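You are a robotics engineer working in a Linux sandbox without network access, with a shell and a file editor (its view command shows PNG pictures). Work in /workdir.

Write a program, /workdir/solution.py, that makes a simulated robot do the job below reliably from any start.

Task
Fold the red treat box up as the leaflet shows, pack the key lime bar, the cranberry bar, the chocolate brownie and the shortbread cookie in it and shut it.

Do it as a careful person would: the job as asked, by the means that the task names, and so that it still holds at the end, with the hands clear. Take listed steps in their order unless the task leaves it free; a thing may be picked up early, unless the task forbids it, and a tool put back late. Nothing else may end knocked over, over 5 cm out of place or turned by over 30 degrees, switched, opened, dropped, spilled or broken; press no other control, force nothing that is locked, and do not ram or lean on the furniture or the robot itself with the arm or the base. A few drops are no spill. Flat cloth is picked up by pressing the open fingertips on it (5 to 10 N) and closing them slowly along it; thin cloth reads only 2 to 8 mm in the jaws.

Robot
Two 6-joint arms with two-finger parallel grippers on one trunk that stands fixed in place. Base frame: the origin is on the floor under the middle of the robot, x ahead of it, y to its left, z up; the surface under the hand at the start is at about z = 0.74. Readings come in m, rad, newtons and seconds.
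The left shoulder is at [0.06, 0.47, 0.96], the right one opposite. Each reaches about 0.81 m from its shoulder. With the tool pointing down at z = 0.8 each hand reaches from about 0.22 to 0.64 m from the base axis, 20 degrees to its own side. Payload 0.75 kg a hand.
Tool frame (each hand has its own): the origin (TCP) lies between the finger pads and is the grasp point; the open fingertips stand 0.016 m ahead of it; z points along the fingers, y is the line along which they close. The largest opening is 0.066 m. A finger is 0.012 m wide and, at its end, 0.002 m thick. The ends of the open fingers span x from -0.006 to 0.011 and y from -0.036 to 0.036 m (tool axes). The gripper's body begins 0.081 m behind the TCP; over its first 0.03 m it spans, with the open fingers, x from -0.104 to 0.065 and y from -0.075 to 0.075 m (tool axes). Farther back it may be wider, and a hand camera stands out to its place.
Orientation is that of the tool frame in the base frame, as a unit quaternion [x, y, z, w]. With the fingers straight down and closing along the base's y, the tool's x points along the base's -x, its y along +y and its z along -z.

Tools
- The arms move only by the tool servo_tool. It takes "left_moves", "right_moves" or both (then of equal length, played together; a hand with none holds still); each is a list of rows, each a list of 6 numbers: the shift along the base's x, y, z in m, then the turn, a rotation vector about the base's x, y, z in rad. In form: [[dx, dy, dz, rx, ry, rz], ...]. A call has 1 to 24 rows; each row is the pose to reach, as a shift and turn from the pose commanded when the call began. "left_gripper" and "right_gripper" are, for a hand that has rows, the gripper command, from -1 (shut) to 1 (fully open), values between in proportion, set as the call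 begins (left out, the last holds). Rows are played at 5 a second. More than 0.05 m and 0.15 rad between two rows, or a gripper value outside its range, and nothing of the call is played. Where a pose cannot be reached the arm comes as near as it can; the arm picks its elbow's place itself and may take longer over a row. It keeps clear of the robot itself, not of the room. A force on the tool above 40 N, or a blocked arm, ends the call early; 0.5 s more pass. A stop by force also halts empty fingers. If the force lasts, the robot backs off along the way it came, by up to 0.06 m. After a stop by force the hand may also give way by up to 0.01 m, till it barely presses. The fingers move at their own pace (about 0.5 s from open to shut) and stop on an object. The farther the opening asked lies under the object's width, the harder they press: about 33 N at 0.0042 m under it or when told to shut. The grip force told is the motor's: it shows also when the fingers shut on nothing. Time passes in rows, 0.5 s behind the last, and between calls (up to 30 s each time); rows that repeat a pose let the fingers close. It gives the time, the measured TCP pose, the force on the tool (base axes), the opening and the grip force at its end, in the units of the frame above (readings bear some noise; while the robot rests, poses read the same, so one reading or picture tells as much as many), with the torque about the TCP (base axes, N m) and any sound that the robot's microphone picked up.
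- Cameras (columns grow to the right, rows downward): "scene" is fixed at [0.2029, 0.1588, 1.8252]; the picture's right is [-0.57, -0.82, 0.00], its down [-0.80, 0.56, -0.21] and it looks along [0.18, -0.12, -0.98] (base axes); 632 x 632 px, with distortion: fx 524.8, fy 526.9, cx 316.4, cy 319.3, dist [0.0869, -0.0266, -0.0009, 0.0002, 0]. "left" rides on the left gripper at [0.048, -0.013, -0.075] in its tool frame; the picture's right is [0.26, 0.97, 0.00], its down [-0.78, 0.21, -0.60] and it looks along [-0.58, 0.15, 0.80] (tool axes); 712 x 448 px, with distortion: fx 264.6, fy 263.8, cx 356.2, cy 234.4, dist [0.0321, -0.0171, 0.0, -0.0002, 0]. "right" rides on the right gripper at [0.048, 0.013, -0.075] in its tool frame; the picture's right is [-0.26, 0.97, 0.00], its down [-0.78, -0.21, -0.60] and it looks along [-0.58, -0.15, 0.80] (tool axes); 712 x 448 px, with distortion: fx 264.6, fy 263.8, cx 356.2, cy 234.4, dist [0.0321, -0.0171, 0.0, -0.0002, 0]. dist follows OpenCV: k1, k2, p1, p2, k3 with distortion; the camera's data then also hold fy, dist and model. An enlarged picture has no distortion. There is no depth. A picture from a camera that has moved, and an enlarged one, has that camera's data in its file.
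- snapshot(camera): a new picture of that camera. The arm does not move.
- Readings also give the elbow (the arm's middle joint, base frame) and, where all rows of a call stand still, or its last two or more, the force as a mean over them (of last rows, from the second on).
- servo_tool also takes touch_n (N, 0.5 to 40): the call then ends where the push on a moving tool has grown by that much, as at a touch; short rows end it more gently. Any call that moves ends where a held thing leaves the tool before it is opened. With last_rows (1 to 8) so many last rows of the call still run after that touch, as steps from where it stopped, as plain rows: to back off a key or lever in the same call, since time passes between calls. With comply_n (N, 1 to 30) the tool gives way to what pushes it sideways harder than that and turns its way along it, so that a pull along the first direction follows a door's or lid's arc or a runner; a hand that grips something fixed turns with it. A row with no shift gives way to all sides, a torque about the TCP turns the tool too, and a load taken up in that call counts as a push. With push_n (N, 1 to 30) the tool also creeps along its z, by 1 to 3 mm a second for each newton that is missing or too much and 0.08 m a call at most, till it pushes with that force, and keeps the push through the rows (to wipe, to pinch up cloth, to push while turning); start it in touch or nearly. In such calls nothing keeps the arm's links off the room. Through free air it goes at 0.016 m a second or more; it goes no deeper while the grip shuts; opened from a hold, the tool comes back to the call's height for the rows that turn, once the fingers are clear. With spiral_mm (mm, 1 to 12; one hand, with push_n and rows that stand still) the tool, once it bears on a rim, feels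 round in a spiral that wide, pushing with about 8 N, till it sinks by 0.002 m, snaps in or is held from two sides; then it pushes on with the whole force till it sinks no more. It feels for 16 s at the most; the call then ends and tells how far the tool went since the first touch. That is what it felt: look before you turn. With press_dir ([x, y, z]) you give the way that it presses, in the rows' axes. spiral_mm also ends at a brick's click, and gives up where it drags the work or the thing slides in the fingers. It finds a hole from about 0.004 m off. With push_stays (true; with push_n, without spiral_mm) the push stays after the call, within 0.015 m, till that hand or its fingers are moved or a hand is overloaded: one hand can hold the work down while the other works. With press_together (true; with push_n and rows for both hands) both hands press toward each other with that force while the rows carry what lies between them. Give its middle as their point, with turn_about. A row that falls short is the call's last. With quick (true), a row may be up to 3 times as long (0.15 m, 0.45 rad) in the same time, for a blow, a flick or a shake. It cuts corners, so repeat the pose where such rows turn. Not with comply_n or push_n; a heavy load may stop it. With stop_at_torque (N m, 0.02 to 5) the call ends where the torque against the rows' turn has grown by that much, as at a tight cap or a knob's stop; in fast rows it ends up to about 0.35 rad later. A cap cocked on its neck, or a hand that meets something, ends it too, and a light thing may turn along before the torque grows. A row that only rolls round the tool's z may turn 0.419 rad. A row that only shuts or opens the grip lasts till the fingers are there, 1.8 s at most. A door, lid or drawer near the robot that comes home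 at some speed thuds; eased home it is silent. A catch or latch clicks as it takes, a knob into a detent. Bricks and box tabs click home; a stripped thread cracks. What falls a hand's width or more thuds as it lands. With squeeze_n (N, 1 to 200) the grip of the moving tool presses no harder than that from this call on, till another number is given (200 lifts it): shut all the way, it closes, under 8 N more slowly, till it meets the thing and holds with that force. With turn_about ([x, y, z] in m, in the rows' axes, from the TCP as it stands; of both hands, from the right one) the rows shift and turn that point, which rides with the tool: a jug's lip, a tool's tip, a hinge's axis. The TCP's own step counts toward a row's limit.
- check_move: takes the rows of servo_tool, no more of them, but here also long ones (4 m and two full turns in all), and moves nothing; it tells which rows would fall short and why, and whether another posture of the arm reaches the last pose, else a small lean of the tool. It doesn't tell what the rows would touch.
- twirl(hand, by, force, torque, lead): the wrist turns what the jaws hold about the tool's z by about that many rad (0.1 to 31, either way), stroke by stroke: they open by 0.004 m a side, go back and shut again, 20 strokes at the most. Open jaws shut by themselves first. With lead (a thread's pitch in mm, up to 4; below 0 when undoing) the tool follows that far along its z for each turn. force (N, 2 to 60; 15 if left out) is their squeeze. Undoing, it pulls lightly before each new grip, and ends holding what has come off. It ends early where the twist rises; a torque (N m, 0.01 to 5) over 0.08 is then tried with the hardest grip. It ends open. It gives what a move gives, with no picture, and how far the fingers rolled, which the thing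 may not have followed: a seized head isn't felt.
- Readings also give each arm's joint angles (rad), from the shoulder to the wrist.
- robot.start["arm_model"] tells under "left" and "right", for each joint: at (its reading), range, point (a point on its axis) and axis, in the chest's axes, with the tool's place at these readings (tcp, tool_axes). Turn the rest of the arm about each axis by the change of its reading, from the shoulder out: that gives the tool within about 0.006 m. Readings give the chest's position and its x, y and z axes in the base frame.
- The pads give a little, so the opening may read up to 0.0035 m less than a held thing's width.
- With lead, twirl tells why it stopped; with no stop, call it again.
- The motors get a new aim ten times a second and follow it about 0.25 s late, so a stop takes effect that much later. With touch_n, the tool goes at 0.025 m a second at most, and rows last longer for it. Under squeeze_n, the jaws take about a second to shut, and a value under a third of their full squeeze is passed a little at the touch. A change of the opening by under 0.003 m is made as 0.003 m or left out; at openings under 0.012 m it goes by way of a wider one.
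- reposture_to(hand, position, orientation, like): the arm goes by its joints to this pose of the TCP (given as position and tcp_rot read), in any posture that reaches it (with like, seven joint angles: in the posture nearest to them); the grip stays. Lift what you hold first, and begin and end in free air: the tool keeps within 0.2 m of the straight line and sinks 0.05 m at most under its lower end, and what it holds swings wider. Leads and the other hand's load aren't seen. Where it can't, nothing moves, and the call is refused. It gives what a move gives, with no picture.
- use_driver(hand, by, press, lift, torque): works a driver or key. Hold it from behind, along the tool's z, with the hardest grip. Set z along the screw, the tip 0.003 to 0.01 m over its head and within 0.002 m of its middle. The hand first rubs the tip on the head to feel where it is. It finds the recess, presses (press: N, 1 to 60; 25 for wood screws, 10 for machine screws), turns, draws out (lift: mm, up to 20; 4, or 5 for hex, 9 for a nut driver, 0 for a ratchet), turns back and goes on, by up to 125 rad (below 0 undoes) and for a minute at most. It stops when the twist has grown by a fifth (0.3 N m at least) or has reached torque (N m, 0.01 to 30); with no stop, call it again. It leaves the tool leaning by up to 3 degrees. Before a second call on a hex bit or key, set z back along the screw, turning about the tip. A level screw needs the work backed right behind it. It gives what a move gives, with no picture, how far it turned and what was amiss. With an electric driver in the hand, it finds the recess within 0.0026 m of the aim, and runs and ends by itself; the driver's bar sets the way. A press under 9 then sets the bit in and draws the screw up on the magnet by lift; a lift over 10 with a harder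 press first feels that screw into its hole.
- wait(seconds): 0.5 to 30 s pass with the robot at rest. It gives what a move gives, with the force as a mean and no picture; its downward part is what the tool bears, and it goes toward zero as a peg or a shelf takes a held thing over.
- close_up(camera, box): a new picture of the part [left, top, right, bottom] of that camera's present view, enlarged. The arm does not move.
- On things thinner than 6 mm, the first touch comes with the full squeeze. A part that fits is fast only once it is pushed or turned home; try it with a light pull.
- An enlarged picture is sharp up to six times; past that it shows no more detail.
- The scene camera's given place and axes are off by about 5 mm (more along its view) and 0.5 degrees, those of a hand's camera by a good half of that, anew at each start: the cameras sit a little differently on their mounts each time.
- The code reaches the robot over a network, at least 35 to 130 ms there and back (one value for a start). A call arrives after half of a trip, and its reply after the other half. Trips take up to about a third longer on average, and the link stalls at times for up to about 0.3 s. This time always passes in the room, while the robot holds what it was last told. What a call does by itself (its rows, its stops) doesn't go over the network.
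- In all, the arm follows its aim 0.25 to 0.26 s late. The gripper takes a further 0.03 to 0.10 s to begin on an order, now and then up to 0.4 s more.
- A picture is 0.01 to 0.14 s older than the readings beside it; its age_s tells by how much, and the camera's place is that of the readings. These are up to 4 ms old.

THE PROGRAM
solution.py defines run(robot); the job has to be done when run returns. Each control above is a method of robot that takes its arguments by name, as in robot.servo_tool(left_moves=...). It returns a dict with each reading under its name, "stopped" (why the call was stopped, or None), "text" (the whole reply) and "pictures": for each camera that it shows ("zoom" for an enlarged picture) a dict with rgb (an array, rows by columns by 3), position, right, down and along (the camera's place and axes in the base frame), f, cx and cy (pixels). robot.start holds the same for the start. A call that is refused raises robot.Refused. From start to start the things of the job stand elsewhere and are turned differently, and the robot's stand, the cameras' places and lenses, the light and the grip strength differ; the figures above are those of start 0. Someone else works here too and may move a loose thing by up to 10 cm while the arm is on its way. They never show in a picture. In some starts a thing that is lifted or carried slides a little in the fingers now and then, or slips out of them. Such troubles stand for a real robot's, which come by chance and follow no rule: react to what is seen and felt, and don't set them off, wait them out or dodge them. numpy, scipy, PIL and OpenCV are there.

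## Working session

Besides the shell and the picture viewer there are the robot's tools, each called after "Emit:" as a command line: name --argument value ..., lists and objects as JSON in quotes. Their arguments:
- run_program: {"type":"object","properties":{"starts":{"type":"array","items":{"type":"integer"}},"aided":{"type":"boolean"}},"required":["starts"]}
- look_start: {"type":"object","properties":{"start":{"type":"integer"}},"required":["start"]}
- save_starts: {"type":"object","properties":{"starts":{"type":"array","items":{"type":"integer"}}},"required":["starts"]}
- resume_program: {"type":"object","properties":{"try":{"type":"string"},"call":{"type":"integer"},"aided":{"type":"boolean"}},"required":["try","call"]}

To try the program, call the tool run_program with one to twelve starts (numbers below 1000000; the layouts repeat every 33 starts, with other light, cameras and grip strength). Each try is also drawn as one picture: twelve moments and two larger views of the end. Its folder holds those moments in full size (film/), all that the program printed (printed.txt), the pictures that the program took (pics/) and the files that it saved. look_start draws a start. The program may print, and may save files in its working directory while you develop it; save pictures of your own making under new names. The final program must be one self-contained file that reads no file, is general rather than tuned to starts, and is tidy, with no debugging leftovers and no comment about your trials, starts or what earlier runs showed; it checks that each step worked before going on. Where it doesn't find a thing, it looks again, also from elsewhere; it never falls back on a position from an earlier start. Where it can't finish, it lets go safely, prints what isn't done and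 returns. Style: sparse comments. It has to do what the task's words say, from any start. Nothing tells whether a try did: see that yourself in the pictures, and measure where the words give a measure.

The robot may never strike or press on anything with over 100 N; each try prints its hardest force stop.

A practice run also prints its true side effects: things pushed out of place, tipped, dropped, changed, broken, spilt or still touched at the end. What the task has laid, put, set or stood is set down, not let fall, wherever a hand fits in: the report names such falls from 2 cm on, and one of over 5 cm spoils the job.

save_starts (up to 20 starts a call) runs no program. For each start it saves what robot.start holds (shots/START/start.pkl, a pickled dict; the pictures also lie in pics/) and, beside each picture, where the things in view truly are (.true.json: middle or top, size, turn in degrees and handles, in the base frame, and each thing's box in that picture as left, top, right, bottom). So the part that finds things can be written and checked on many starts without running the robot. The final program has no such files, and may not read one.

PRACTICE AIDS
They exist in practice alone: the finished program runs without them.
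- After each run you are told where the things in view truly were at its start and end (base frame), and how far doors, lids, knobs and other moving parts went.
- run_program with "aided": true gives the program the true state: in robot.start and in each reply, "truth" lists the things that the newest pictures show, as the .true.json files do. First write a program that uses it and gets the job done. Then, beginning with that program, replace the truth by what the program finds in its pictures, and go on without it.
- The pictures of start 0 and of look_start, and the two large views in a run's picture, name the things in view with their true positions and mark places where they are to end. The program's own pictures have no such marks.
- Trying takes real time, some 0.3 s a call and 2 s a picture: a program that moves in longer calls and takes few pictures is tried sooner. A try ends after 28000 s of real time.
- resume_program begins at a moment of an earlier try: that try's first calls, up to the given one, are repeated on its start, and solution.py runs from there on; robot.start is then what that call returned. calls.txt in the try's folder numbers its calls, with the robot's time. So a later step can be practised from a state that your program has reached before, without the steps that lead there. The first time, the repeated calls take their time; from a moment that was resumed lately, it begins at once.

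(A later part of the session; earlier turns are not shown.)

```bash
cd /workdir && cat lib/b_see.py lib/b_treat.py
```

```text
# ---------------------------------------------------------------- the box and its pictures

TABLE, TABLE_WIDTH, CARD = 0.74, 0.96, 0.003
SIDES = {1: "near", -1: "far"}


def panel_table():
    """Name: parent, outward direction and distance of the crease, and outline on the flat blank (mm)."""
    def whole(half):
        return half + [(-x, y) for x, y in half[::-1]]

    panels = {
        "floor": (None, (0, 0), 0, whole([(86.5, -81.5), (86.5, 81.5)])),
        "front": ("floor", (0, -1), 81.5, whole([(86.5, -81.5), (86.5, -129.6)])),
        "top": ("front", (0, -1), 129.6, whole([(83.5, -129.6), (83.1, -136.4)])),
        "inner": ("top", (0, -1), 136.4, whole([(83.1, -136.4), (80.3, -181.3), (65.8, -181.3), (62.4, -184.4),
                                               (32.4, -184.4), (29.3, -181.3)])),
        "back": ("floor", (0, 1), 81.5, whole([(86.1, 81.5), (86.1, 129.5)])),
        "lid": ("back", (0, 1), 129.5, whole([(82.6, 129.5), (82.6, 282.7)])),
        "flap": ("lid", (0, 1), 282.7, whole([(76.6, 282.7), (64.8, 321.3)]))}
    for s, side in SIDES.items():
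        for name, parent, way, crease, outline in (
                ("side", "floor", (s, 0), 86.5, [(86.5, -78.1), (133.7, -78.1), (133.7, 78.1), (86.5, 78.1)]),
                ("front ear", side + " side", (0, -1), 78.1,
                 [(89.5, -78.1), (131.7, -78.1), (131.7, -117.5), (121.6, -137.1), (89.5, -137.1)]),
                ("back ear", side + " side", (0, 1), 78.1,
                 [(89.5, 78.1), (131.9, 78.1), (131.9, 112.3), (121.7, 132.7), (89.5, 132.7)]),
                ("wing", "lid", (s, 0), 81.9, [(82.6, 135.6), (89.5, 137.3), (97, 142), (105.6, 151.3), (113.5, 163.3),
                                               (121.3, 179), (121.3, 259), (82.6, 275.3)])):
            panels[f"{side} {name}"] = (parent, way, crease, [(s * x, y) for x, y in outline])
    return {name: (parent, np.array([*way, 0.0]), crease / 1000, np.array(outline) / 1000)
            for name, (parent, way, crease, outline) in panels.items()}


PANELS = panel_table()
NAMES = list(PANELS)


def label_map():
    labels = np.full((2400, 1200), -1, np.int16)
    for i, (_, _, _, outline) in enumerate(PANELS.values()):
        cv2.fillPoly(labels, [np.round((outline + [0.15, 0.25]) * 4000).astype(np.int32)], i)
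    return labels


def edge_samples():
    """Points on the panels' edges, the edges' directions, and the panels' numbers."""
    rows = []
    for i, (_, _, _, outline) in enumerate(PANELS.values()):
        for a, b in zip(outline, np.roll(outline, 1, 0)):
            length = np.linalg.norm(b - a)
            for part in np.arange(0.003, length - 0.0025, 0.004) / length:
                rows += [[*(a + (b - a) * part), z, *unit(b - a), 0, i] for z in (0, CARD)]
    rows = np.array(rows)
    return rows[:, :3], rows[:, 3:6], rows[:, 6].astype(int)


LABELS = label_map()
EDGE_POINTS, EDGE_WAYS, EDGE_PANELS = edge_samples()


class Box:
    """Place of the floor's middle, its axes (x to the near side, y to the lid) and the creases' angles."""

    def __init__(self, p, R, angles=None):
        self.p, self.R, self.angles = np.array(p, float), R, dict.fromkeys(NAMES, 0.0) | (angles or {})

    @property
    def yaw(self):
        return np.arctan2(self.R[1, 0], self.R[0, 0]) % (2 * np.pi)

    def at(self, x, y, z=0):
        return self.p + self.R @ [x, y, z] / 1000

    def way(self, x, y, z=0):
        return self.R @ np.array([x, y, z], float)

    def local(self, p):
        return (p - self.p) @ self.R * 1000

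    def folded(self, angles):
        return Box(self.p, self.R, self.angles | angles)

    def frames(self):
        """For each panel: its turn and shift from the flat blank, and its crease's axis and a point on it."""
        frames = {"floor": (self.R, self.p, None, None)}
        for name, (parent, way, crease, _) in list(PANELS.items())[1:]:
            R, t = frames[parent][:2]
            axis, pivot = cross(way, UP), way * crease + UP * CARD / 2
            turn = rot(axis * np.radians(self.angles[name]))
            frames[name] = (R @ turn, t + R @ (pivot - turn @ pivot), R @ axis, t + R @ pivot)
        return frames

    def slabs(self):
        """For each panel, the corners of its two faces."""
        return [np.vstack([np.c_[outline, np.full(len(outline), z)] for z in (0, CARD)]) @ R.T + t
                for (R, t, _, _), (_, _, _, outline) in zip(self.frames().values(), PANELS.values())]

    def cloud(self):
        """Points all over the card."""
        labels = LABELS[::20, ::20]
        return np.vstack([(np.argwhere(labels == i)[:, ::-1] * 0.005 - [0.15, 0.25]) @ R[:, :2].T + t
                          for i, (R, t, _, _) in enumerate(self.frames().values())])

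    def hits(self, origin, rays):
        """For each ray, the number of the first panel that it meets (or -1), and how many ray lengths away."""
        first, reach = np.full(len(rays), -1), np.full(len(rays), np.inf)
        for i, (R, t, _, _) in enumerate(self.frames().values()):
            start, ways = (origin - t) @ R, rays @ R
            for z in (0, CARD / 2, CARD):
                s = (z - start[2]) / (ways[:, 2] + 1e-12)
                cell = np.clip(np.round((start[:2] + s[:, None] * ways[:, :2] + [0.15, 0.25]) * 4000), 0, [1199, 2399])
                met = (LABELS[cell[:, 1].astype(int), cell[:, 0].astype(int)] == i) & (s > 0) & (s < reach)
                first[met], reach[met] = i, s[met]
        return first, reach


def redness(rgb):
    """About 0.75 on the red card, and about 0.1 on wood and on all that is grey."""
    logs = np.log(rgb + 6.0)
    return logs[..., 0] - 1.5 * logs[..., 1] + 0.5 * logs[..., 2]


def backdrop(rgb):
    """Where the colour is too warm or too bright to be the robot's."""
    return (np.log((rgb[..., 0] + 6) / (rgb[..., 2] + 6)) > 0.25) | (rgb.mean(-1) > 90)


def card_votes(rgb):
    """1 on the card, -1 beside it, and 0 where the robot may hide it."""
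    return np.where(redness(rgb) > 0.42, 1, -1.0 * backdrop(rgb)).astype(np.float32)


def painted(shape, hulls):
    """A picture that is 1 within the convex hull of each set of pixels."""
    mask = np.zeros(shape, np.uint8)
    for pixels in hulls:
        cv2.fillConvexPoly(mask, cv2.convexHull(np.round(pixels * 16).astype(np.int32)), 1, shift=4)
    return mask.astype(np.float32)


class View:
    """A picture and its camera."""

    def __init__(self, picture):
        self.picture = picture
        self.R = orthonormal(np.column_stack([picture[k] for k in ("right", "down", "along")]))
        self.p = np.array(picture["position"], float)
        self.rgb = cv2.GaussianBlur(picture["rgb"].astype(np.float32), (0, 0), 0.8)
        self.votes = card_votes(self.rgb)

    def project(self, points):
        """Pixels of points; far outside the picture for those behind the camera."""
        local, lens = (np.asarray(points) - self.p) @ self.R, self.picture
        x, y = np.moveaxis(local[..., :2] / np.maximum(local[..., 2:], 1e-4), -1, 0)
        k1, k2, p1, p2 = lens.get("dist", [0] * 4)[:4]
        r2 = np.minimum(x * x + y * y, 2.8 if lens["f"] < 400 else 1.2)
        gain = 1 + k1 * r2 + k2 * r2 * r2
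        x, y = x * gain + 2 * p1 * x * y + p2 * (r2 + 2 * x * x), y * gain + p1 * (r2 + 2 * y * y) + 2 * p2 * x * y
        pixels = np.stack([lens["f"] * x + lens["cx"], lens.get("fy", lens["f"]) * y + lens["cy"]], -1)
        return np.where(local[..., 2:] > 0.01, np.clip(pixels, -9999, 9999), -9999)

    def shows(self, pixels, margin=3):
        return np.all((pixels > margin) & (pixels < np.array(self.rgb.shape[1::-1]) - margin - 1), -1)

    def colours(self, pixels):
        return cv2.remap(self.rgb, *np.moveaxis(pixels.astype(np.float32), -1, 0), cv2.INTER_LINEAR)

    def silhouette(self, box):
        hulls = [self.project(corners) for corners in box.slabs()]
        return painted(self.votes.shape, [pixels for pixels in hulls if abs(pixels).max() < 2000])

    @cached_property
    def seams(self):
        """Thin lines across the red, as the card's cut edges make them."""
        red = np.clip(redness(cv2.GaussianBlur(self.picture["rgb"].astype(np.float32), (0, 0), 0.6)), 0.1, 0.8)
        return np.clip(cv2.morphologyEx(red, cv2.MORPH_BLACKHAT, np.ones((5, 5))) - 0.05, 0, 0.15).astype(np.float32)

    def seam(self, box, name):
        """How clearly the picture shows the upper cut edges of this panel."""
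        R, t = box.frames()[name][:2]
        points = (EDGE_POINTS[EDGE_PANELS == NAMES.index(name)][::2] + UP * CARD / 2) @ R.T + t
        points = points[(points[:, 2] > TABLE + 0.03) & (abs(box.local(points)[:, 0]) < 80)]
        seams = cv2.remap(self.seams, self.project([self.p, *points])[None].astype(np.float32), None, cv2.INTER_LINEAR)
        return seams.sum()

    def outline_misfit(self, box, reach):
        """Points of the box's silhouette with their outward normals, panels, pixels a metre,
        and how many pixels farther out the picture shows the edge (nan where it shows none)."""
        frames = list(box.frames().values())
        R, t = (np.array([f[k] for f in frames])[EDGE_PANELS] for k in (0, 1))
        points, ways = np.einsum("nij,nj->ni", R, EDGE_POINTS) + t, np.einsum("nij,nj->ni", R, EDGE_WAYS)
        keep = self.shows(self.project(points))
        points, ways, panels = points[keep], ways[keep], EDGE_PANELS[keep]
        rays = points - self.p
        normals = np.cross(rays, ways)
        normals /= np.linalg.norm(normals, axis=1)[:, None] + 1e-12
        wide = np.maximum(np.linalg.norm(rays, axis=1)[:, None] * 4 / self.picture["f"], 0.004)
        free = box.hits(self.p, np.vstack([rays + normals * by for by in (0.0005, wide, -0.0005, -wide)]))[0] < 0
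        free = free.reshape(2, 2, -1).all(1)
        keep = free[0] != free[1]
        points, ways, panels, normals = (a[keep] for a in (points, ways, panels, normals * (free[0] * 2 - 1)[:, None]))
        if not len(points):
            return points, normals, panels, np.zeros(0), np.zeros(0)
        pixels = self.project(points)
        across = (self.project(points + ways * 1e-4) - pixels)[:, ::-1] * [-1, 1]
        across /= np.linalg.norm(across, axis=1)[:, None] + 1e-12
        gains = ((self.project(points + normals * 1e-4) - pixels) * across).sum(1) * 1e4
        across, gains = across * np.sign(gains)[:, None], abs(gains)
        steps = np.arange(-reach - 3, reach + 3.1, 0.5)
        line = pixels[:, None] + steps[:, None] * across[:, None]
        colours = self.colours(line)
        red, signal = redness(colours), colours[..., 0] - 1.35 * colours[..., 1]
        valid = (red[:, :-12] > 0.45) & (red[:, 12:] < 0.4) & (backdrop(colours) & self.shows(line))[:, 12:]
        score = np.where(valid, signal[:, 4:-8] - signal[:, 8:-4], 0) * np.exp(-0.5 * (steps[6:-6] / reach) ** 2)
        best, rows = score.argmax(1), np.arange(len(points))
        near = best[:, None] + 6 + np.arange(-4, 5)
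        slopes = np.maximum(signal[rows[:, None], near - 1] - signal[rows[:, None], near + 1], 0) ** 2 + 1e-9
        misfit = (slopes * steps[near]).sum(1) / slopes.sum(1)
        return points, normals, panels, gains, np.where(score[rows, best] > 4, misfit, np.nan)


def robust_step(J, misfit, prior, behind, scale):
    """Least squares that heeds outliers less and less; gives the step, its information and the inliers."""
    step = np.zeros(len(prior))
    for width in scale * np.array([3, 2, 1.4, 1, 1, 1]):
        weights = 1 / (1 + ((misfit - J @ step) / width) ** 2) ** 2 / scale ** 2
        information = J.T @ (J * weights[:, None]) + np.diag(prior ** -2.0)
        step = np.linalg.solve(information, J.T @ (weights * misfit) + behind / prior ** 2)
    return step, information, abs(misfit - J @ step) < 1.5 * scale


def fit_view(view, box, reaches=(36, 28, 20, 12, 6, 4, 3, 3)):
    """Moves the view's camera till the box's outline fits. Gives the fit's information and its inliers."""
    information, inliers = np.zeros((6, 6)), np.zeros(0)
    for reach in reaches:
        points, normals, _, gains, misfit = view.outline_misfit(box, reach)
        found = np.isfinite(misfit)
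        J = -np.hstack([normals, np.cross(points - view.p, normals)])[found] * gains[found, None]
        step, information, inliers = robust_step(J, misfit[found], np.repeat([0.004, 0.03], 3), 0, max(0.6, reach / 5))
        view.p, view.R = view.p + step[:3], rot(step[3:]) @ view.R
    return information, int(inliers.sum())


def top_view(view, z, xs, ys):
    """The picture as seen from straight above on the plane z, and where that is within the picture."""
    pixels = view.project(np.stack(np.broadcast_arrays(xs[:, None], ys[None, :], z), -1))
    return view.colours(pixels), view.shows(pixels)


def find_box(views, box, turns):
    """The box shifted over the table, and turned by one of these angles, so that it best covers the red in the views.
    Also gives the share of it that was seen."""
    cell, span = 0.005, 100
    xs, ys = np.arange(-0.3, 1.2, cell), np.arange(-0.8, 0.9, cell)
    votes = [card_votes(colours) * seen for colours, seen in (top_view(view, TABLE + CARD, xs, ys) for view in views)]
    best = (-np.inf, None)
    for turn in np.radians(turns):
        probe, scores, area = Box(box.p, rot(UP * turn) @ box.R, box.angles), 0, 0
        for view, vote in zip(views, votes):
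            shadows = [view.p + (corners - view.p) * (view.p[2] - TABLE - CARD) / (view.p[2] - corners[:, 2:])
                       for corners in probe.slabs()]
            shape = painted((2 * span + 1,) * 2, [(shadow - box.p)[:, 1::-1] / cell + span for shadow in shadows])
            rim = cv2.dilate(shape, np.ones((7, 7))) - shape
            scores += cv2.matchTemplate(vote, shape, cv2.TM_CCORR)
            scores -= cv2.matchTemplate(np.maximum(vote, 0), rim, cv2.TM_CCORR)
            area += shape.sum()
        i, j = np.unravel_index(scores.argmax(), scores.shape)
        if scores[i, j] / area > best[0]:
            best = (scores[i, j] / area, Box([xs[i + span], ys[j + span], TABLE], probe.R, box.angles))
    return best[1], best[0]


def mismatch(views, box):
    """The share of the box's silhouette in which the views show something else."""
    masks = [view.silhouette(box) > 0 for view in views]
    return sum((view.votes[mask] < 0).sum() for view, mask in zip(views, masks)) / (1 + sum(map(np.sum, masks)))


def cover(views, box):
    """The pixels within the box's silhouette that show card, less those that show something else."""
    return sum((view.silhouette(box) * view.votes).sum() for view in views)


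def gauge(views, box, name, low, high):
    """The angle of this crease that fits the views best; the present one where they cannot tell."""
    return max(range(low, high + 1, 3),
               key=lambda angle: cover(views, box.folded({name: angle})) - abs(angle - box.angles[name]) * 0.6)


def gauge_ear(views, box, name):
    """The angle at which the views best show a folded ear's cut edges, and how clearly they do."""
    side = PANELS[name][0]
    guesses = [box.folded({name: angle, side: box.angles[side] - lean})
               for angle in range(56, 130, 2) for lean in (0, 2, 4, 6)]
    clarity, angle = max((sum(view.seam(guess, name) for view in views), guess.angles[name]) for guess in guesses)
    return angle, clarity


def fit_box(views, box, creases=(), shift=0.01, turn=0.08, bend=15, reaches=(16, 10, 6, 4, 3, 3)):
    """The box moved on the table, and with these creases bent, so that its outline fits the views.
    Also gives the spread of x, y, yaw and the angles, and the number of inliers."""
    prior, moved = np.array([shift, shift, turn] + [bend] * len(creases), float), np.zeros(3 + len(creases))
    for reach in reaches:
        frames, rows, misfits = box.frames(), [], []
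        for view in views:
            points, normals, panels, gains, misfit = view.outline_misfit(box, reach)
            columns = [normals[:, 0], normals[:, 1], np.cross(points - box.p, normals)[:, 2]]
            for name in creases:
                axis, pivot = frames[name][2:]
                columns.append(np.cross(points - pivot, normals) @ axis * np.radians(carried(name)[panels]))
            found = np.isfinite(misfit)
            rows.append((np.array(columns) * gains).T[found])
            misfits.append(misfit[found])
        step, information, inliers = robust_step(np.vstack(rows), np.concatenate(misfits), prior, -moved,
                                                 max(1.0, reach / 4))
        moved += step
        box = Box(box.p + [*step[:2], 0], rot(UP * step[2]) @ box.R,
                  box.angles | {name: box.angles[name] + by for name, by in zip(creases, step[3:])})
    return box, np.sqrt(np.diag(np.linalg.inv(information))), int(inliers.sum())


def carried(crease):
    """For each panel, 1 if it moves with this crease."""
    def hangs_on(name):
        return name is not None and (name == crease or hangs_on(PANELS[name][0]))

    return np.array([float(hangs_on(name)) for name in NAMES])


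# ---------------------------------------------------------------- the treats in pictures

# Colours against the wood's, as the logarithms of red over green, blue over green, and green.
SHADES = {"wood": (0, 0, 0), "card": (0.52, 0.33, -0.46), "grey": (-0.32, 0.44, -0.3), "jam": (0.27, -0.58, 0.02),
          "key lime bar": (-0.37, -0.21, 0.6), "cranberry bar": (0.52, 0.53, -0.68),
          "chocolate brownie": (-0.05, 0.28, -0.6), "shortbread cookie": (-0.13, 0, 0.39)}
SPREADS = dict.fromkeys(SHADES, (0.07, 0.11, 0.33)) | {"grey": (0.07, 0.11, 1.5), "jam": (0.07, 0.2, 0.33)}
# Length, width, the depth of the coloured layer, and the place in the box (mm).
TREATS = {"key lime bar": (66, 40, 8, (-38, -28)), "cranberry bar": (66, 40, 8, (38, -28)),
          "chocolate brownie": (48, 48, 18, (-34, 41)), "shortbread cookie": (50, 50, 12, (33, 42))}
TALL = 0.018


class Treat:
    """Place of the middle of a treat's foot, and the heading of its length (rad)."""

    def __init__(self, name, p, yaw=0.0):
        self.name, self.p, self.yaw = name, np.array(p, float), yaw
        self.length, self.width, self.layer = np.array(TREATS[name][:3]) / 1000
        self.round = "cookie" in name

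    def outline(self, margin=0.0):
        if self.round:
            around = np.arange(0, 360, 15)
            return self.p[:2] + np.c_[cos(around), sin(around)] * (self.width / 2 + margin)
        corners = np.array([[1, 1], [-1, 1], [-1, -1], [1, -1]]) * (np.array([self.length, self.width]) / 2 + margin)
        return self.p[:2] + corners @ rot(UP * self.yaw)[:2, :2].T


def log_colours(rgb):
    logs = np.log(rgb + 6.0)
    return np.stack([logs[..., 0] - logs[..., 1], logs[..., 2] - logs[..., 1], logs[..., 1]], -1)


def wood_colour(view):
    colours, seen = top_view(view, TABLE, np.arange(0.3, 0.7, 0.005), np.arange(-0.42, 0.5, 0.005))
    logs = log_colours(colours[seen])
    wooden = (abs(logs[:, 0] - 0.28) < 0.15) & (abs(logs[:, 1] + 0.42) < 0.2)
    return np.median(logs[wooden], 0) if wooden.sum() > 50 else np.array([0.29, -0.4, 4.5])


def shares(colours, wood):
    """For each of the shades, how likely each pixel is to be of it."""
    logs = log_colours(colours) - wood
    fits = {name: np.exp(-0.5 * (((logs - shade) / SPREADS[name]) ** 2).sum(-1)) for name, shade in SHADES.items()}
    total = sum(fits.values()) + 0.004
    return {name: (fit / total).astype(np.float32) for name, fit in fits.items()}


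def stencil(outline, cell, span):
    """The convex hull of these points around (0, 0) as a picture."""
    mask = np.zeros((2 * span + 1,) * 2, np.uint8)
    hull = cv2.convexHull(np.round((outline[:, ::-1] / cell + span) * 16).astype(np.int32))
    return cv2.fillConvexPoly(mask, hull, 255, cv2.LINE_AA, 4).astype(np.float32) / 255


def match_treat(view, name, box, low, high, z, cell, yaws):
    """The best match for the treat with its middle between these corners, and its score (up to 1)."""
    span = int(0.065 / cell)
    xs, ys = (np.arange(a / cell - span, b / cell + span) * cell for a, b in zip(low, high))
    colours, seen = top_view(view, z + TALL, xs, ys)
    share, probe = shares(colours, wood_colour(view)), Treat(name, np.zeros(3))
    # Red away from the box is not card.
    pixels = view.project(np.stack(np.broadcast_arrays(xs[:, None], ys[None, :], z + TALL), -1)).astype(np.float32)
    on_box = cv2.remap(cv2.dilate(view.silhouette(box), np.ones((7, 7))), pixels, None, cv2.INTER_NEAREST)
    stray = share["card"] * (on_box == 0)
    share["card"], share["cranberry bar"] = share["card"] - stray, share["cranberry bar"] + stray
    blue = np.log(colours[..., 2] + 6)
    icing = cv2.morphologyEx(blue, cv2.MORPH_TOPHAT, np.ones((int(0.006 / cell) * 2 + 1,) * 2)) > 0.22
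    topping = (share["jam"] if probe.round else icing.astype(np.float32)) * seen
    body, ground = share[name] * seen, (share["wood"] + share["card"]) * seen
    votes = np.maximum(body, topping * 0.6) - ground * (1 - topping)
    middle = (np.array(low) + high) / 2
    smear = (view.p[:2] - middle) / (view.p[2] - z) * probe.layer * (cell < 0.002)
    best = (-np.inf, None)
    for probe.yaw in [0.0] if probe.round else yaws:
        core, inside, outside = (
            stencil(np.vstack([probe.outline(margin), probe.outline(margin) + smear * (margin >= 0)]), cell, span)
            for margin in (-0.016 if probe.round else -0.009, 0, 0.014))
        rim = outside - inside
        sums = [cv2.matchTemplate(image, shape / shape.sum(), cv2.TM_CCORR) for image, shape in (
            (votes, inside), (body, rim), (body, inside), (ground, rim), (topping, core))]
        scores = sums[0] - sums[1] * rim.sum() / inside.sum()
        if cell > 0.002:
            scores *= np.minimum(sums[2] * 2.5, 1) * np.minimum(sums[3] * 2, 1) * np.minimum(0.55 + sums[4] * 3, 1)
        if probe.round:
            # In shadow the cookie is as dark as the wood, but its dot of jam still shows.
            around = cv2.matchTemplate(topping, (inside - core) / (inside - core).sum(), cv2.TM_CCORR)
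            scores = np.maximum(scores, 0) * 0.6 + sums[4] - 3 * around
        i, j = np.unravel_index(scores.argmax(), scores.shape)
        if scores[i, j] > best[0]:
            best = (scores[i, j], Treat(name, [xs[i + span], ys[j + span], z], probe.yaw))
    return best[1], best[0]


def find_treat(view, name, box, near=None, reach=0.14, z=TABLE):
    """The treat in this view, within reach of a place or anywhere on the table, and how sure that is (0 to 1)."""
    low, high = ((0.22, -0.52), (0.86, 0.62)) if near is None else (near[:2] - reach, near[:2] + reach)
    treat, score = match_treat(view, name, box, low, high, z, 0.003, np.radians(np.arange(0, 180, 15)))
    yaws = treat.yaw + np.radians(np.arange(-24, 25, 3))
    return match_treat(view, name, box, treat.p[:2] - 0.016, treat.p[:2] + 0.016, z, 0.001, yaws)[0], score
```

```bash
cd /workdir && cat lib/c_bench.py lib/f_job.py
```

```text
# ---------------------------------------------------------------- looking and basic moves

PLACE = Box([0.415, 0.085, TABLE], rot(UP * np.pi))
OTHER = {"left": "right", "right": "left"}
INWARD = {"left": 1, "right": -1}
RESTS = {"left": (15, -250, -12), "right": (0, 445, 0)}
MAP_X, MAP_Y = np.arange(0.2, 0.9, 0.005), np.arange(-0.6, 0.7, 0.005)


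def leaning(arm, p, tilt, aside=0, roll=0):
    """Tool axes at p, tilted away from the shoulder and to the left, then rolled (degrees)."""
    out = unit((p - arm.shoulder) * [1, 1, 0])
    left = cross(UP, out)
    z = unit(out * np.tan(np.radians(tilt)) + left * np.tan(np.radians(aside)) - UP)
    return rot(-z * np.radians(roll)) @ frame(z, left)


def touching(p, axes, force=(0, 0, 0)):
    """The pose at which the lower corner of slanted fingertips is as high as p."""
    return Pose(p + UP * 0.0045 * abs(axes[2, 0]), axes, force)


class Bench:
    """Both arms, their cameras, and what is known of the box and the treats."""

    def __init__(self, robot):
        self.body = Body(robot)
        self.box, self.treats, self.packed, self.views, self.blind = PLACE, {}, set(), [], []
        self.table, self.edge = np.zeros((len(MAP_X), len(MAP_Y)), np.uint8), 0.43

    def view(self, camera, part=None):
        """A new picture, with a hand's camera where it truly is."""
        view = View(self.body.look(camera, part))
        if camera in HANDS:
            arm = self.body[camera]
            view.p, view.R = arm.camera(arm.read)
        return view

    def chart(self, view):
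        """Adds to the map of where the table is open from above."""
        colours, seen = top_view(view, TABLE, MAP_X, MAP_Y)
        wood = seen & (shares(colours, wood_colour(view))["wood"] > 0.5)
        self.table |= cv2.morphologyEx(wood.astype(np.uint8), cv2.MORPH_OPEN, np.ones((5, 5)))
        things = [corners[:, :2] for corners in self.box.slabs()]
        things += [treat.outline(0.012) for treat in self.treats.values()]
        covered = painted(self.table.shape, [(xy - [MAP_X[0], MAP_Y[0]])[:, ::-1] / 0.005 for xy in things])
        # The flat box may overhang the table's front edge.
        self.table |= (covered > 0) & (MAP_X[:, None] > 0.31)
        self.edge = MAP_Y[self.table[abs(MAP_X - 0.5) < 0.1].mean(0) > 0.75].max(initial=self.edge)

    def margins(self, points):
        """How far within the open table these places are; negative beyond it."""
        table = cv2.morphologyEx(self.table, cv2.MORPH_CLOSE, np.ones((7, 7))) * (MAP_Y > self.edge - TABLE_WIDTH)
        depth = cv2.distanceTransform(table, cv2.DIST_L2, 3) - cv2.distanceTransform(1 - table, cv2.DIST_L2, 3)
        cells = np.round((points[..., :2] - [MAP_X[0], MAP_Y[0]]) / 0.005).astype(int)
        cells = np.clip(cells, 0, np.array(table.shape) - 1)
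        return depth[cells[..., 0], cells[..., 1]] * 0.005

    def intrusion(self, hand, q):
        """How much too near the arm comes to the tall furniture that stands at the table's left edge."""
        corners = self.body[hand].corners(q)
        return max(np.minimum(corners[:, 0] - 0.38, corners[:, 1] - self.edge + 0.02).max(), 0)

    def travel(self, hand, q):
        """Goes to q through free air: straight, or by way of postures higher up and farther from the left edge."""
        arm, ways = self.body[hand], []
        if self.intrusion(hand, arm.read) > 0.008:
            here = arm.actual()
            self.body.move(**{hand: [(here.shifted([-0.04, min(0.29 - here.p[1], 0), 0]), 0.02)]})
        for rise, swing in ((0, 0), (0.1, 0), (0.1, 0.12), (0.2, 0), (0.2, 0.25), (0.3, 0), (0.3, 0.35),
                            (0.45, 0), (0.45, 0.35)):
            by = np.array([-swing * arm.sense, -rise, 0, 0, 0, 0])
            way = [arm.read, arm.read + by, q + by, q] if rise else [arm.read, q]
            postures = np.vstack([np.linspace(a, b, 12) for a, b in zip(way, way[1:])])
            lows = [-arm.pose(posture).p[2] for posture in postures]
            intrusions = [self.intrusion(hand, posture) for posture in postures]
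            fault = sum(max(max(values) - max(values[0], values[-1]) - 0.008, 0) for values in (lows, intrusions))
            ways.append((fault, way))
        for fault, way in sorted(ways, key=lambda pair: pair[0]):
            if fault < 0.008:
                try:
                    for goal in way[1:]:
                        self.body.anchor(hand, goal)
                    return
                except Refusal:
                    pass
        raise Trouble(f"the {hand} arm finds no way")

    def rest(self, *hands):
        """Parks the hands beyond the box's ends, from where their cameras see all of it between the open fingers."""
        for hand in hands:
            arm, (x, y, lean) = self.body[hand], RESTS[hand]
            axes = frame(PLACE.way(0, sin(lean), -cos(lean)), PLACE.way(-INWARD[hand], 0))
            q = arm.solve(Pose(PLACE.at(x, y, 210), axes))
            if abs(q - arm.read).max() > 0.04:
                self.travel(hand, q)
            self.body.open(hand, 0.066)

    def stand_back(self):
        """Lets go of the box and brings both hands to rest."""
        for hand in HANDS:
            arm = self.body[hand]
            for _ in range(3):
                try:
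                    if arm.actual().p[2] < TABLE + 0.06:
                        self.lift(hand)
                    self.rest(hand)
                    break
                except Trouble as trouble:
                    print(f"the {hand} hand is held up: {trouble}")

    def back_out(self):
        """Draws hands that may be caught in the box back along their fingers."""
        for hand, arm in self.body.arms.items():
            here = arm.actual()
            if here.p[2] < TABLE + 0.17 and np.linalg.norm(self.box.cloud() - here.p, axis=1).min() < 0.04:
                with suppress(Trouble):
                    if 0.002 < arm.opening < 0.03:
                        self.body.open(hand, 0.04)
                    self.body.move(**{hand: [here, (here.shifted(here.R[:, 2] * -0.05), 0.01)]})

    def attempt(self, what, action, done, tries=4):
        """Repeats an action till it is seen to have worked."""
        for count in range(tries):
            try:
                action(count)
            except Trouble as trouble:
                print(f"{what}: {trouble}")
                self.back_out()
            self.stand_back()
            if done():
                return
        raise Trouble(f"could not {what}")

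    def survey(self):
        """Finds the flat box with the scene camera, before and after the arms have moved."""
        views = []
        for _ in range(2):
            whole = self.view("scene")
            corners = whole.project([[x, y, TABLE] for x in (0.2, 0.68) for y in (-0.32, 0.42)])
            part = np.clip([corners.min(0), corners.max(0)], 0, np.array(whole.rgb.shape[1::-1]) - 1).ravel()
            views += [whole, self.view("scene", part)]
            self.rest(*HANDS[::-1])
        self.box, share = find_box(views[::2], PLACE, range(-90, 90, 3))
        if share < 0.3:
            self.box, share = find_box([self.view(hand) for hand in HANDS], PLACE, range(-90, 90, 3))
            if share < 0.3:
                raise Trouble("the flat box was not found")
        self.box = fit_box(views[1::2], self.box, reaches=(16, 10, 6, 4, 3, 3))[0]
        for view in views[::2]:
            self.chart(view)

    def calibrate(self, hand):
        """Finds the arm's errors from pictures of the flat box. Tells whether they agree."""
        arm, sightings, misfits, turn = self.body[hand], [], np.zeros(0), INWARD[hand]
        postures = [arm.aim]
        for along, height, tilt, aside, roll in (
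                (60, 0.2, 0, 0, 0), (60, 0.12, 25, 20, -40), (20, 0.16, 15, -25, -85), (40, 0.1, 35, 0, -15),
                (0, 0.13, 20, 25, 45), (30, 0.17, 10, 0, 90), (60, 0.1, 0, -20, 30), (0, 0.2, 30, 0, 140),
                (-30, 0.09, 30, 0, 0)):
            target = self.box.at(0, 40 - turn * along)
            for extra in range(0, 30, 5):
                R = leaning(arm, target, tilt + extra, turn * aside, turn * roll)
                sight = R @ unit([-0.2, 0, 1])
                q = arm.solve(Pose(np.clip(target + sight * height / sight[2], [0.33, -1, 0], [0.46, 1, 2]), R))
                if q is not None and abs(q[4]) > 0.25 and not self.intrusion(hand, q):
                    postures.insert(-1, q)
                    break
        self.body.open(hand, 0.066)
        for q in postures:
            self.travel(hand, q)
            view = self.view(hand)
            information, count = fit_view(view, self.box, (36, 28, 20, 12, 6, 4, 3, 3)[min(len(sightings), 2):])
            if count > 60:
                sightings.append((arm.read, view.p, view.R, np.linalg.inv(information)))
                misfits = arm.calibrate(sightings)
        return (misfits < 4).sum() >= 7

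    def locate(self, outcomes=()):
        """Finds the box anew in both hands' pictures, with those of these sets of angles that fit best."""
        self.views = [self.view(hand) for hand in HANDS]
        self.box = max(map(self.box.folded, outcomes), key=lambda box: cover(self.views, box), default=self.box)
        self.refit()
        nearby, doubt = self.box, mismatch(self.views, self.box)
        if doubt > 0.06:
            self.box = find_box(self.views, self.box, range(-48, 49, 4))[0]
            self.refit()
            if mismatch(self.views, self.box) > doubt - 0.01 - 0.8 * np.linalg.norm(self.box.p - nearby.p):
                self.box = nearby

    def refit(self):
        """Fits the box's place to the last pictures, and the angles of those creases that they show well."""
        bent = [name for name in NAMES if self.box.angles[name]]
        box, spread, _ = fit_box(self.views, self.box, bent, bend=8, reaches=(12, 8, 5, 3, 3))
        shown = {name: box.angles[name] for name, doubt in zip(bent, spread[3:])
                 if doubt < 1 and name.endswith(("side", "back"))}
        self.box = Box(box.p, box.R, self.box.angles | shown)

    def stands(self, name, angle, slack, low=0):
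        """Whether the last pictures show this crease within slack of the angle, or past it."""
        self.box.angles[name] = angle
        seen = gauge(self.views, self.box, name, low, angle + 15)
        if seen < angle - slack:
            self.box.angles[name] = seen
        self.refit()
        return seen >= angle - slack

    def tool(self, lean_x, lean_y, camera):
        """Tool axes with the fingers slanted along the box's x and y (degrees), the hand camera on that side."""
        fingers = self.box.way(*np.tan(np.radians([lean_x, lean_y])), -1)
        return frame(fingers, cross(fingers, self.box.way(*camera)))

    def approach(self, hand, pose, opening, height=0.05):
        """Brings the hand over the pose, with its fingers this far apart."""
        q = self.body[hand].solve(pose.shifted(UP * height))
        if q is None:
            raise Trouble(f"the {hand} hand cannot reach {np.round(pose.p, 3)}")
        self.body.open(hand, opening)
        self.travel(hand, q)

    def press(self, force, **poses):
        self.body.move(**{hand: [pose.shifted(UP * 0.008), (pose, 0.004), pose.pressing(-UP * force)]
                          for hand, pose in poses.items()})

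    def lift(self, *hands, height=0.07):
        """Eases off where the hands are, and raises them."""
        spots = {hand: Pose(self.body[hand].actual().p, self.body[hand].goal().R) for hand in hands}
        self.body.move(**{hand: [here, (here.shifted(UP * 0.008), 0.004), here.shifted(UP * height)]
                          for hand, here in spots.items()})


# ---------------------------------------------------------------- the job

class Job(Folding, Packing):
    """The steps of the job, each repeated till it is seen or felt to have worked."""

    def get_ready(self):
        for _ in range(3):
            self.survey()
            if all(self.calibrate(hand) for hand in HANDS):
                break
        else:
            raise Trouble("the arms could not be calibrated")
        # From here on, places are reckoned from the arms rather than from the scene camera.
        common = (self.body["left"].shift + self.body["right"].shift) * [0.5, 0.5, 0]
        for arm in self.body.arms.values():
            arm.shift = arm.shift - common
        self.box.p -= common
        self.stand_back()
        self.locate()
        self.search(list(TREATS))
        self.make_room()

    def in_place(self, shift, turn):
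        return np.linalg.norm(self.box.p - PLACE.p) < shift and abs(self.box.yaw - PLACE.yaw) < turn

    def make_room(self, slack=0.012):
        """Moves the treats out of the way, and the box to where both hands can work on it."""
        def in_the_way(name):
            room = self.room()
            return name not in self.treats or any(depth_in(room, point) > 0 for point in self.treats[name].outline())

        for name in TREATS:
            if name not in self.packed and in_the_way(name):
                self.attempt(f"move the {name} aside", lambda _: self.park(name, self.room()),
                             lambda: not in_the_way(name), 5)
        if not self.in_place(slack, slack * 4):
            self.attempt("slide the box into place", lambda _: self.drag_box(),
                         lambda: self.locate() or self.in_place(0.015, 0.07), 8)

    def step(self, what, action, done, tries=4, outcomes=()):
        """A step on the box, which is brought back first if it has been shifted far."""
        def act(count):
            if (count or not self.in_place(0.019, 0.12)) and self.box.angles["lid"] < 60:
                self.make_room(0.012 if count < 2 else 0.007)
            action(count)

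        self.attempt(what, act, lambda: self.locate(outcomes) or done(), tries)

    def prise_up(self, name, hand, along, axes, span, tilt, width=None):
        def action(count):
            crease = Crease(self.box, name, along, width)
            held = self.prise(hand, crease, self.tool(*axes), span, tilt, (15, 17, 13)[count % 3])
            self.box.angles[name] = PRISED * held

        self.box.angles[name] = 0
        self.step(f"prise up the {name}", action, lambda: self.box.angles[name], 8)

    def fold_flaps(self, *names):
        def prise(name, flap):
            self.prise_up(name, flap.hand, flap.prise_at, (*flap.prise_lean, flap.camera), flap.span, 24)

        def fold(name, flap):
            if self.box.angles[name] < PRISED / 2:
                prise(name, flap)
            self.pin(OTHER[flap.hand], flap.pin_at)
            axes = self.tool(*flap.fold_lean, flap.camera)
            self.overfold(flap.hand, Crease(self.box, name, flap.fold_at), axes, flap.over)
            self.box.angles |= {name: flap.stays} | {ear: -20 for ear in NAMES if PANELS[ear][0] == name}

        for name in names:
            prise(name, FLAPS[name])
        for name in names:
            self.step(f"fold the {name} up", lambda _: fold(name, FLAPS[name]),
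                      lambda: self.stands(name, FLAPS[name].stays, 20))

    def fold_sides(self):
        self.fold_flaps("far side", "near side")

    def ear_angle(self, name):
        """An ear that is folded in shows only by its cut edges."""
        angle, clarity = gauge_ear(self.views, self.box, name)
        if clarity <= 0.9:
            angle = gauge(self.views, self.box.folded({name: 0}), name, -60, 30) or 1
        self.box.angles[name] = angle
        return angle

    def fold_ears(self):
        for hand, end, pin_at, over, least in (("left", -1, 50, 152, 78), ("right", 1, -108, 165, 88)):
            ears = {f"{SIDES[side]} {'front' if end < 0 else 'back'} ear": side for side in (-1, 1)}

            def action(count):
                self.pin(OTHER[hand], pin_at)
                for name, side in ears.items():
                    if self.box.angles[name] < least:
                        self.fold_ear(hand, side, end, self.box.angles[name], over + count * 2)
                        self.box.angles[name] = over * 0.6

            for name in ears:
                self.ear_angle(name)
            self.step("fold the ears in", action, lambda: min([self.ear_angle(name) for name in ears]) >= least)

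    def fold_front(self):
        def stand_up(count):
            if count == 2 or not self.box.angles["inner"]:
                self.prise_up("inner", "left", 0, (8, 0, (1, 0)), 0.048, 30, 0.0449)
            self.pin("right", 62, 42)
            self.raise_front()

        def crease(_):
            self.pin("right", 62, 42)
            self.square_sides()
            self.crease_top()
            self.box.angles |= {"front": 50, "top": 55, "inner": 15}

        def lock(_):
            self.pin("right", 62, 42)
            self.roll_front()
            self.seat_tabs()
            if self.body.clicks:
                self.box.angles |= {name: 90 for name in NAMES if "front" in name} | {"top": 82, "inner": 98}

        self.step("stand the front wall up", stand_up, lambda: self.stands("front", 45, 20))
        self.step("crease the front wall's top", crease, lambda: self.box.angles["top"] and self.stands("top", 55, 10))
        self.body.clicks = 0
        self.step("lock the front wall's tabs", lock, lambda: self.body.clicks and self.stands("front", 90, 15))

    def fold_lid(self):
        self.fold_flaps("far wing", "near wing")
        self.fold_flaps("flap")

    def fold_back(self):
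        def action(_):
            self.pin_front(18)
            if self.box.angles["back"] < 20:
                self.lift_lid()
                self.box.angles["back"] = 28
            self.raise_back()
            self.box.angles["back"] = 48

        self.step("stand the back wall up", action, lambda: self.stands("back", 48, 9))

    def pack(self):
        for _ in range(3):
            for name in TREATS:
                if name not in self.packed:
                    self.attempt(f"pack the {name}", lambda _: self.stow(name),
                                 lambda: self.locate() or name in self.packed, 8)
            self.look_inside()
            if len(self.packed) == len(TREATS):
                return
        raise Trouble("not all the treats are seen in the box")

    def shut(self):
        def action(_):
            gape = 180 - self.box.angles["back"] - self.box.angles["lid"]
            if gape < 25:
                self.catch_lid(gape)
            else:
                self.swing_lid()
            self.tuck_flap(min(max(gape, 12), 32))

        sprung = [{"back": 49, "lid": lid, "flap": 68} for lid in range(0, 65, 8)]
        self.step("shut the lid", action, lambda: self.box.angles["lid"] == 90 and self.stands("lid", 90, 7), 5,
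                  [dict.fromkeys(("back", "lid", "flap"), 90), *sprung])


def run(robot):
    job = Job(robot)
    steps = [("make ready", job.get_ready), ("fold the sides", job.fold_sides), ("fold the ears", job.fold_ears),
             ("fold the front wall", job.fold_front), ("fold the lid's wings and flap", job.fold_lid),
             ("fold the back wall", job.fold_back), ("pack the treats", job.pack), ("shut the box", job.shut)]
    for i, (_, step) in enumerate(steps):
        try:
            step()
        except Trouble as trouble:
            job.stand_back()
            print(f"Stopped: {trouble}. Not done: {', '.join(what for what, _ in steps[i:])}.")
            return
    print("The box is folded, packed and shut.")
```

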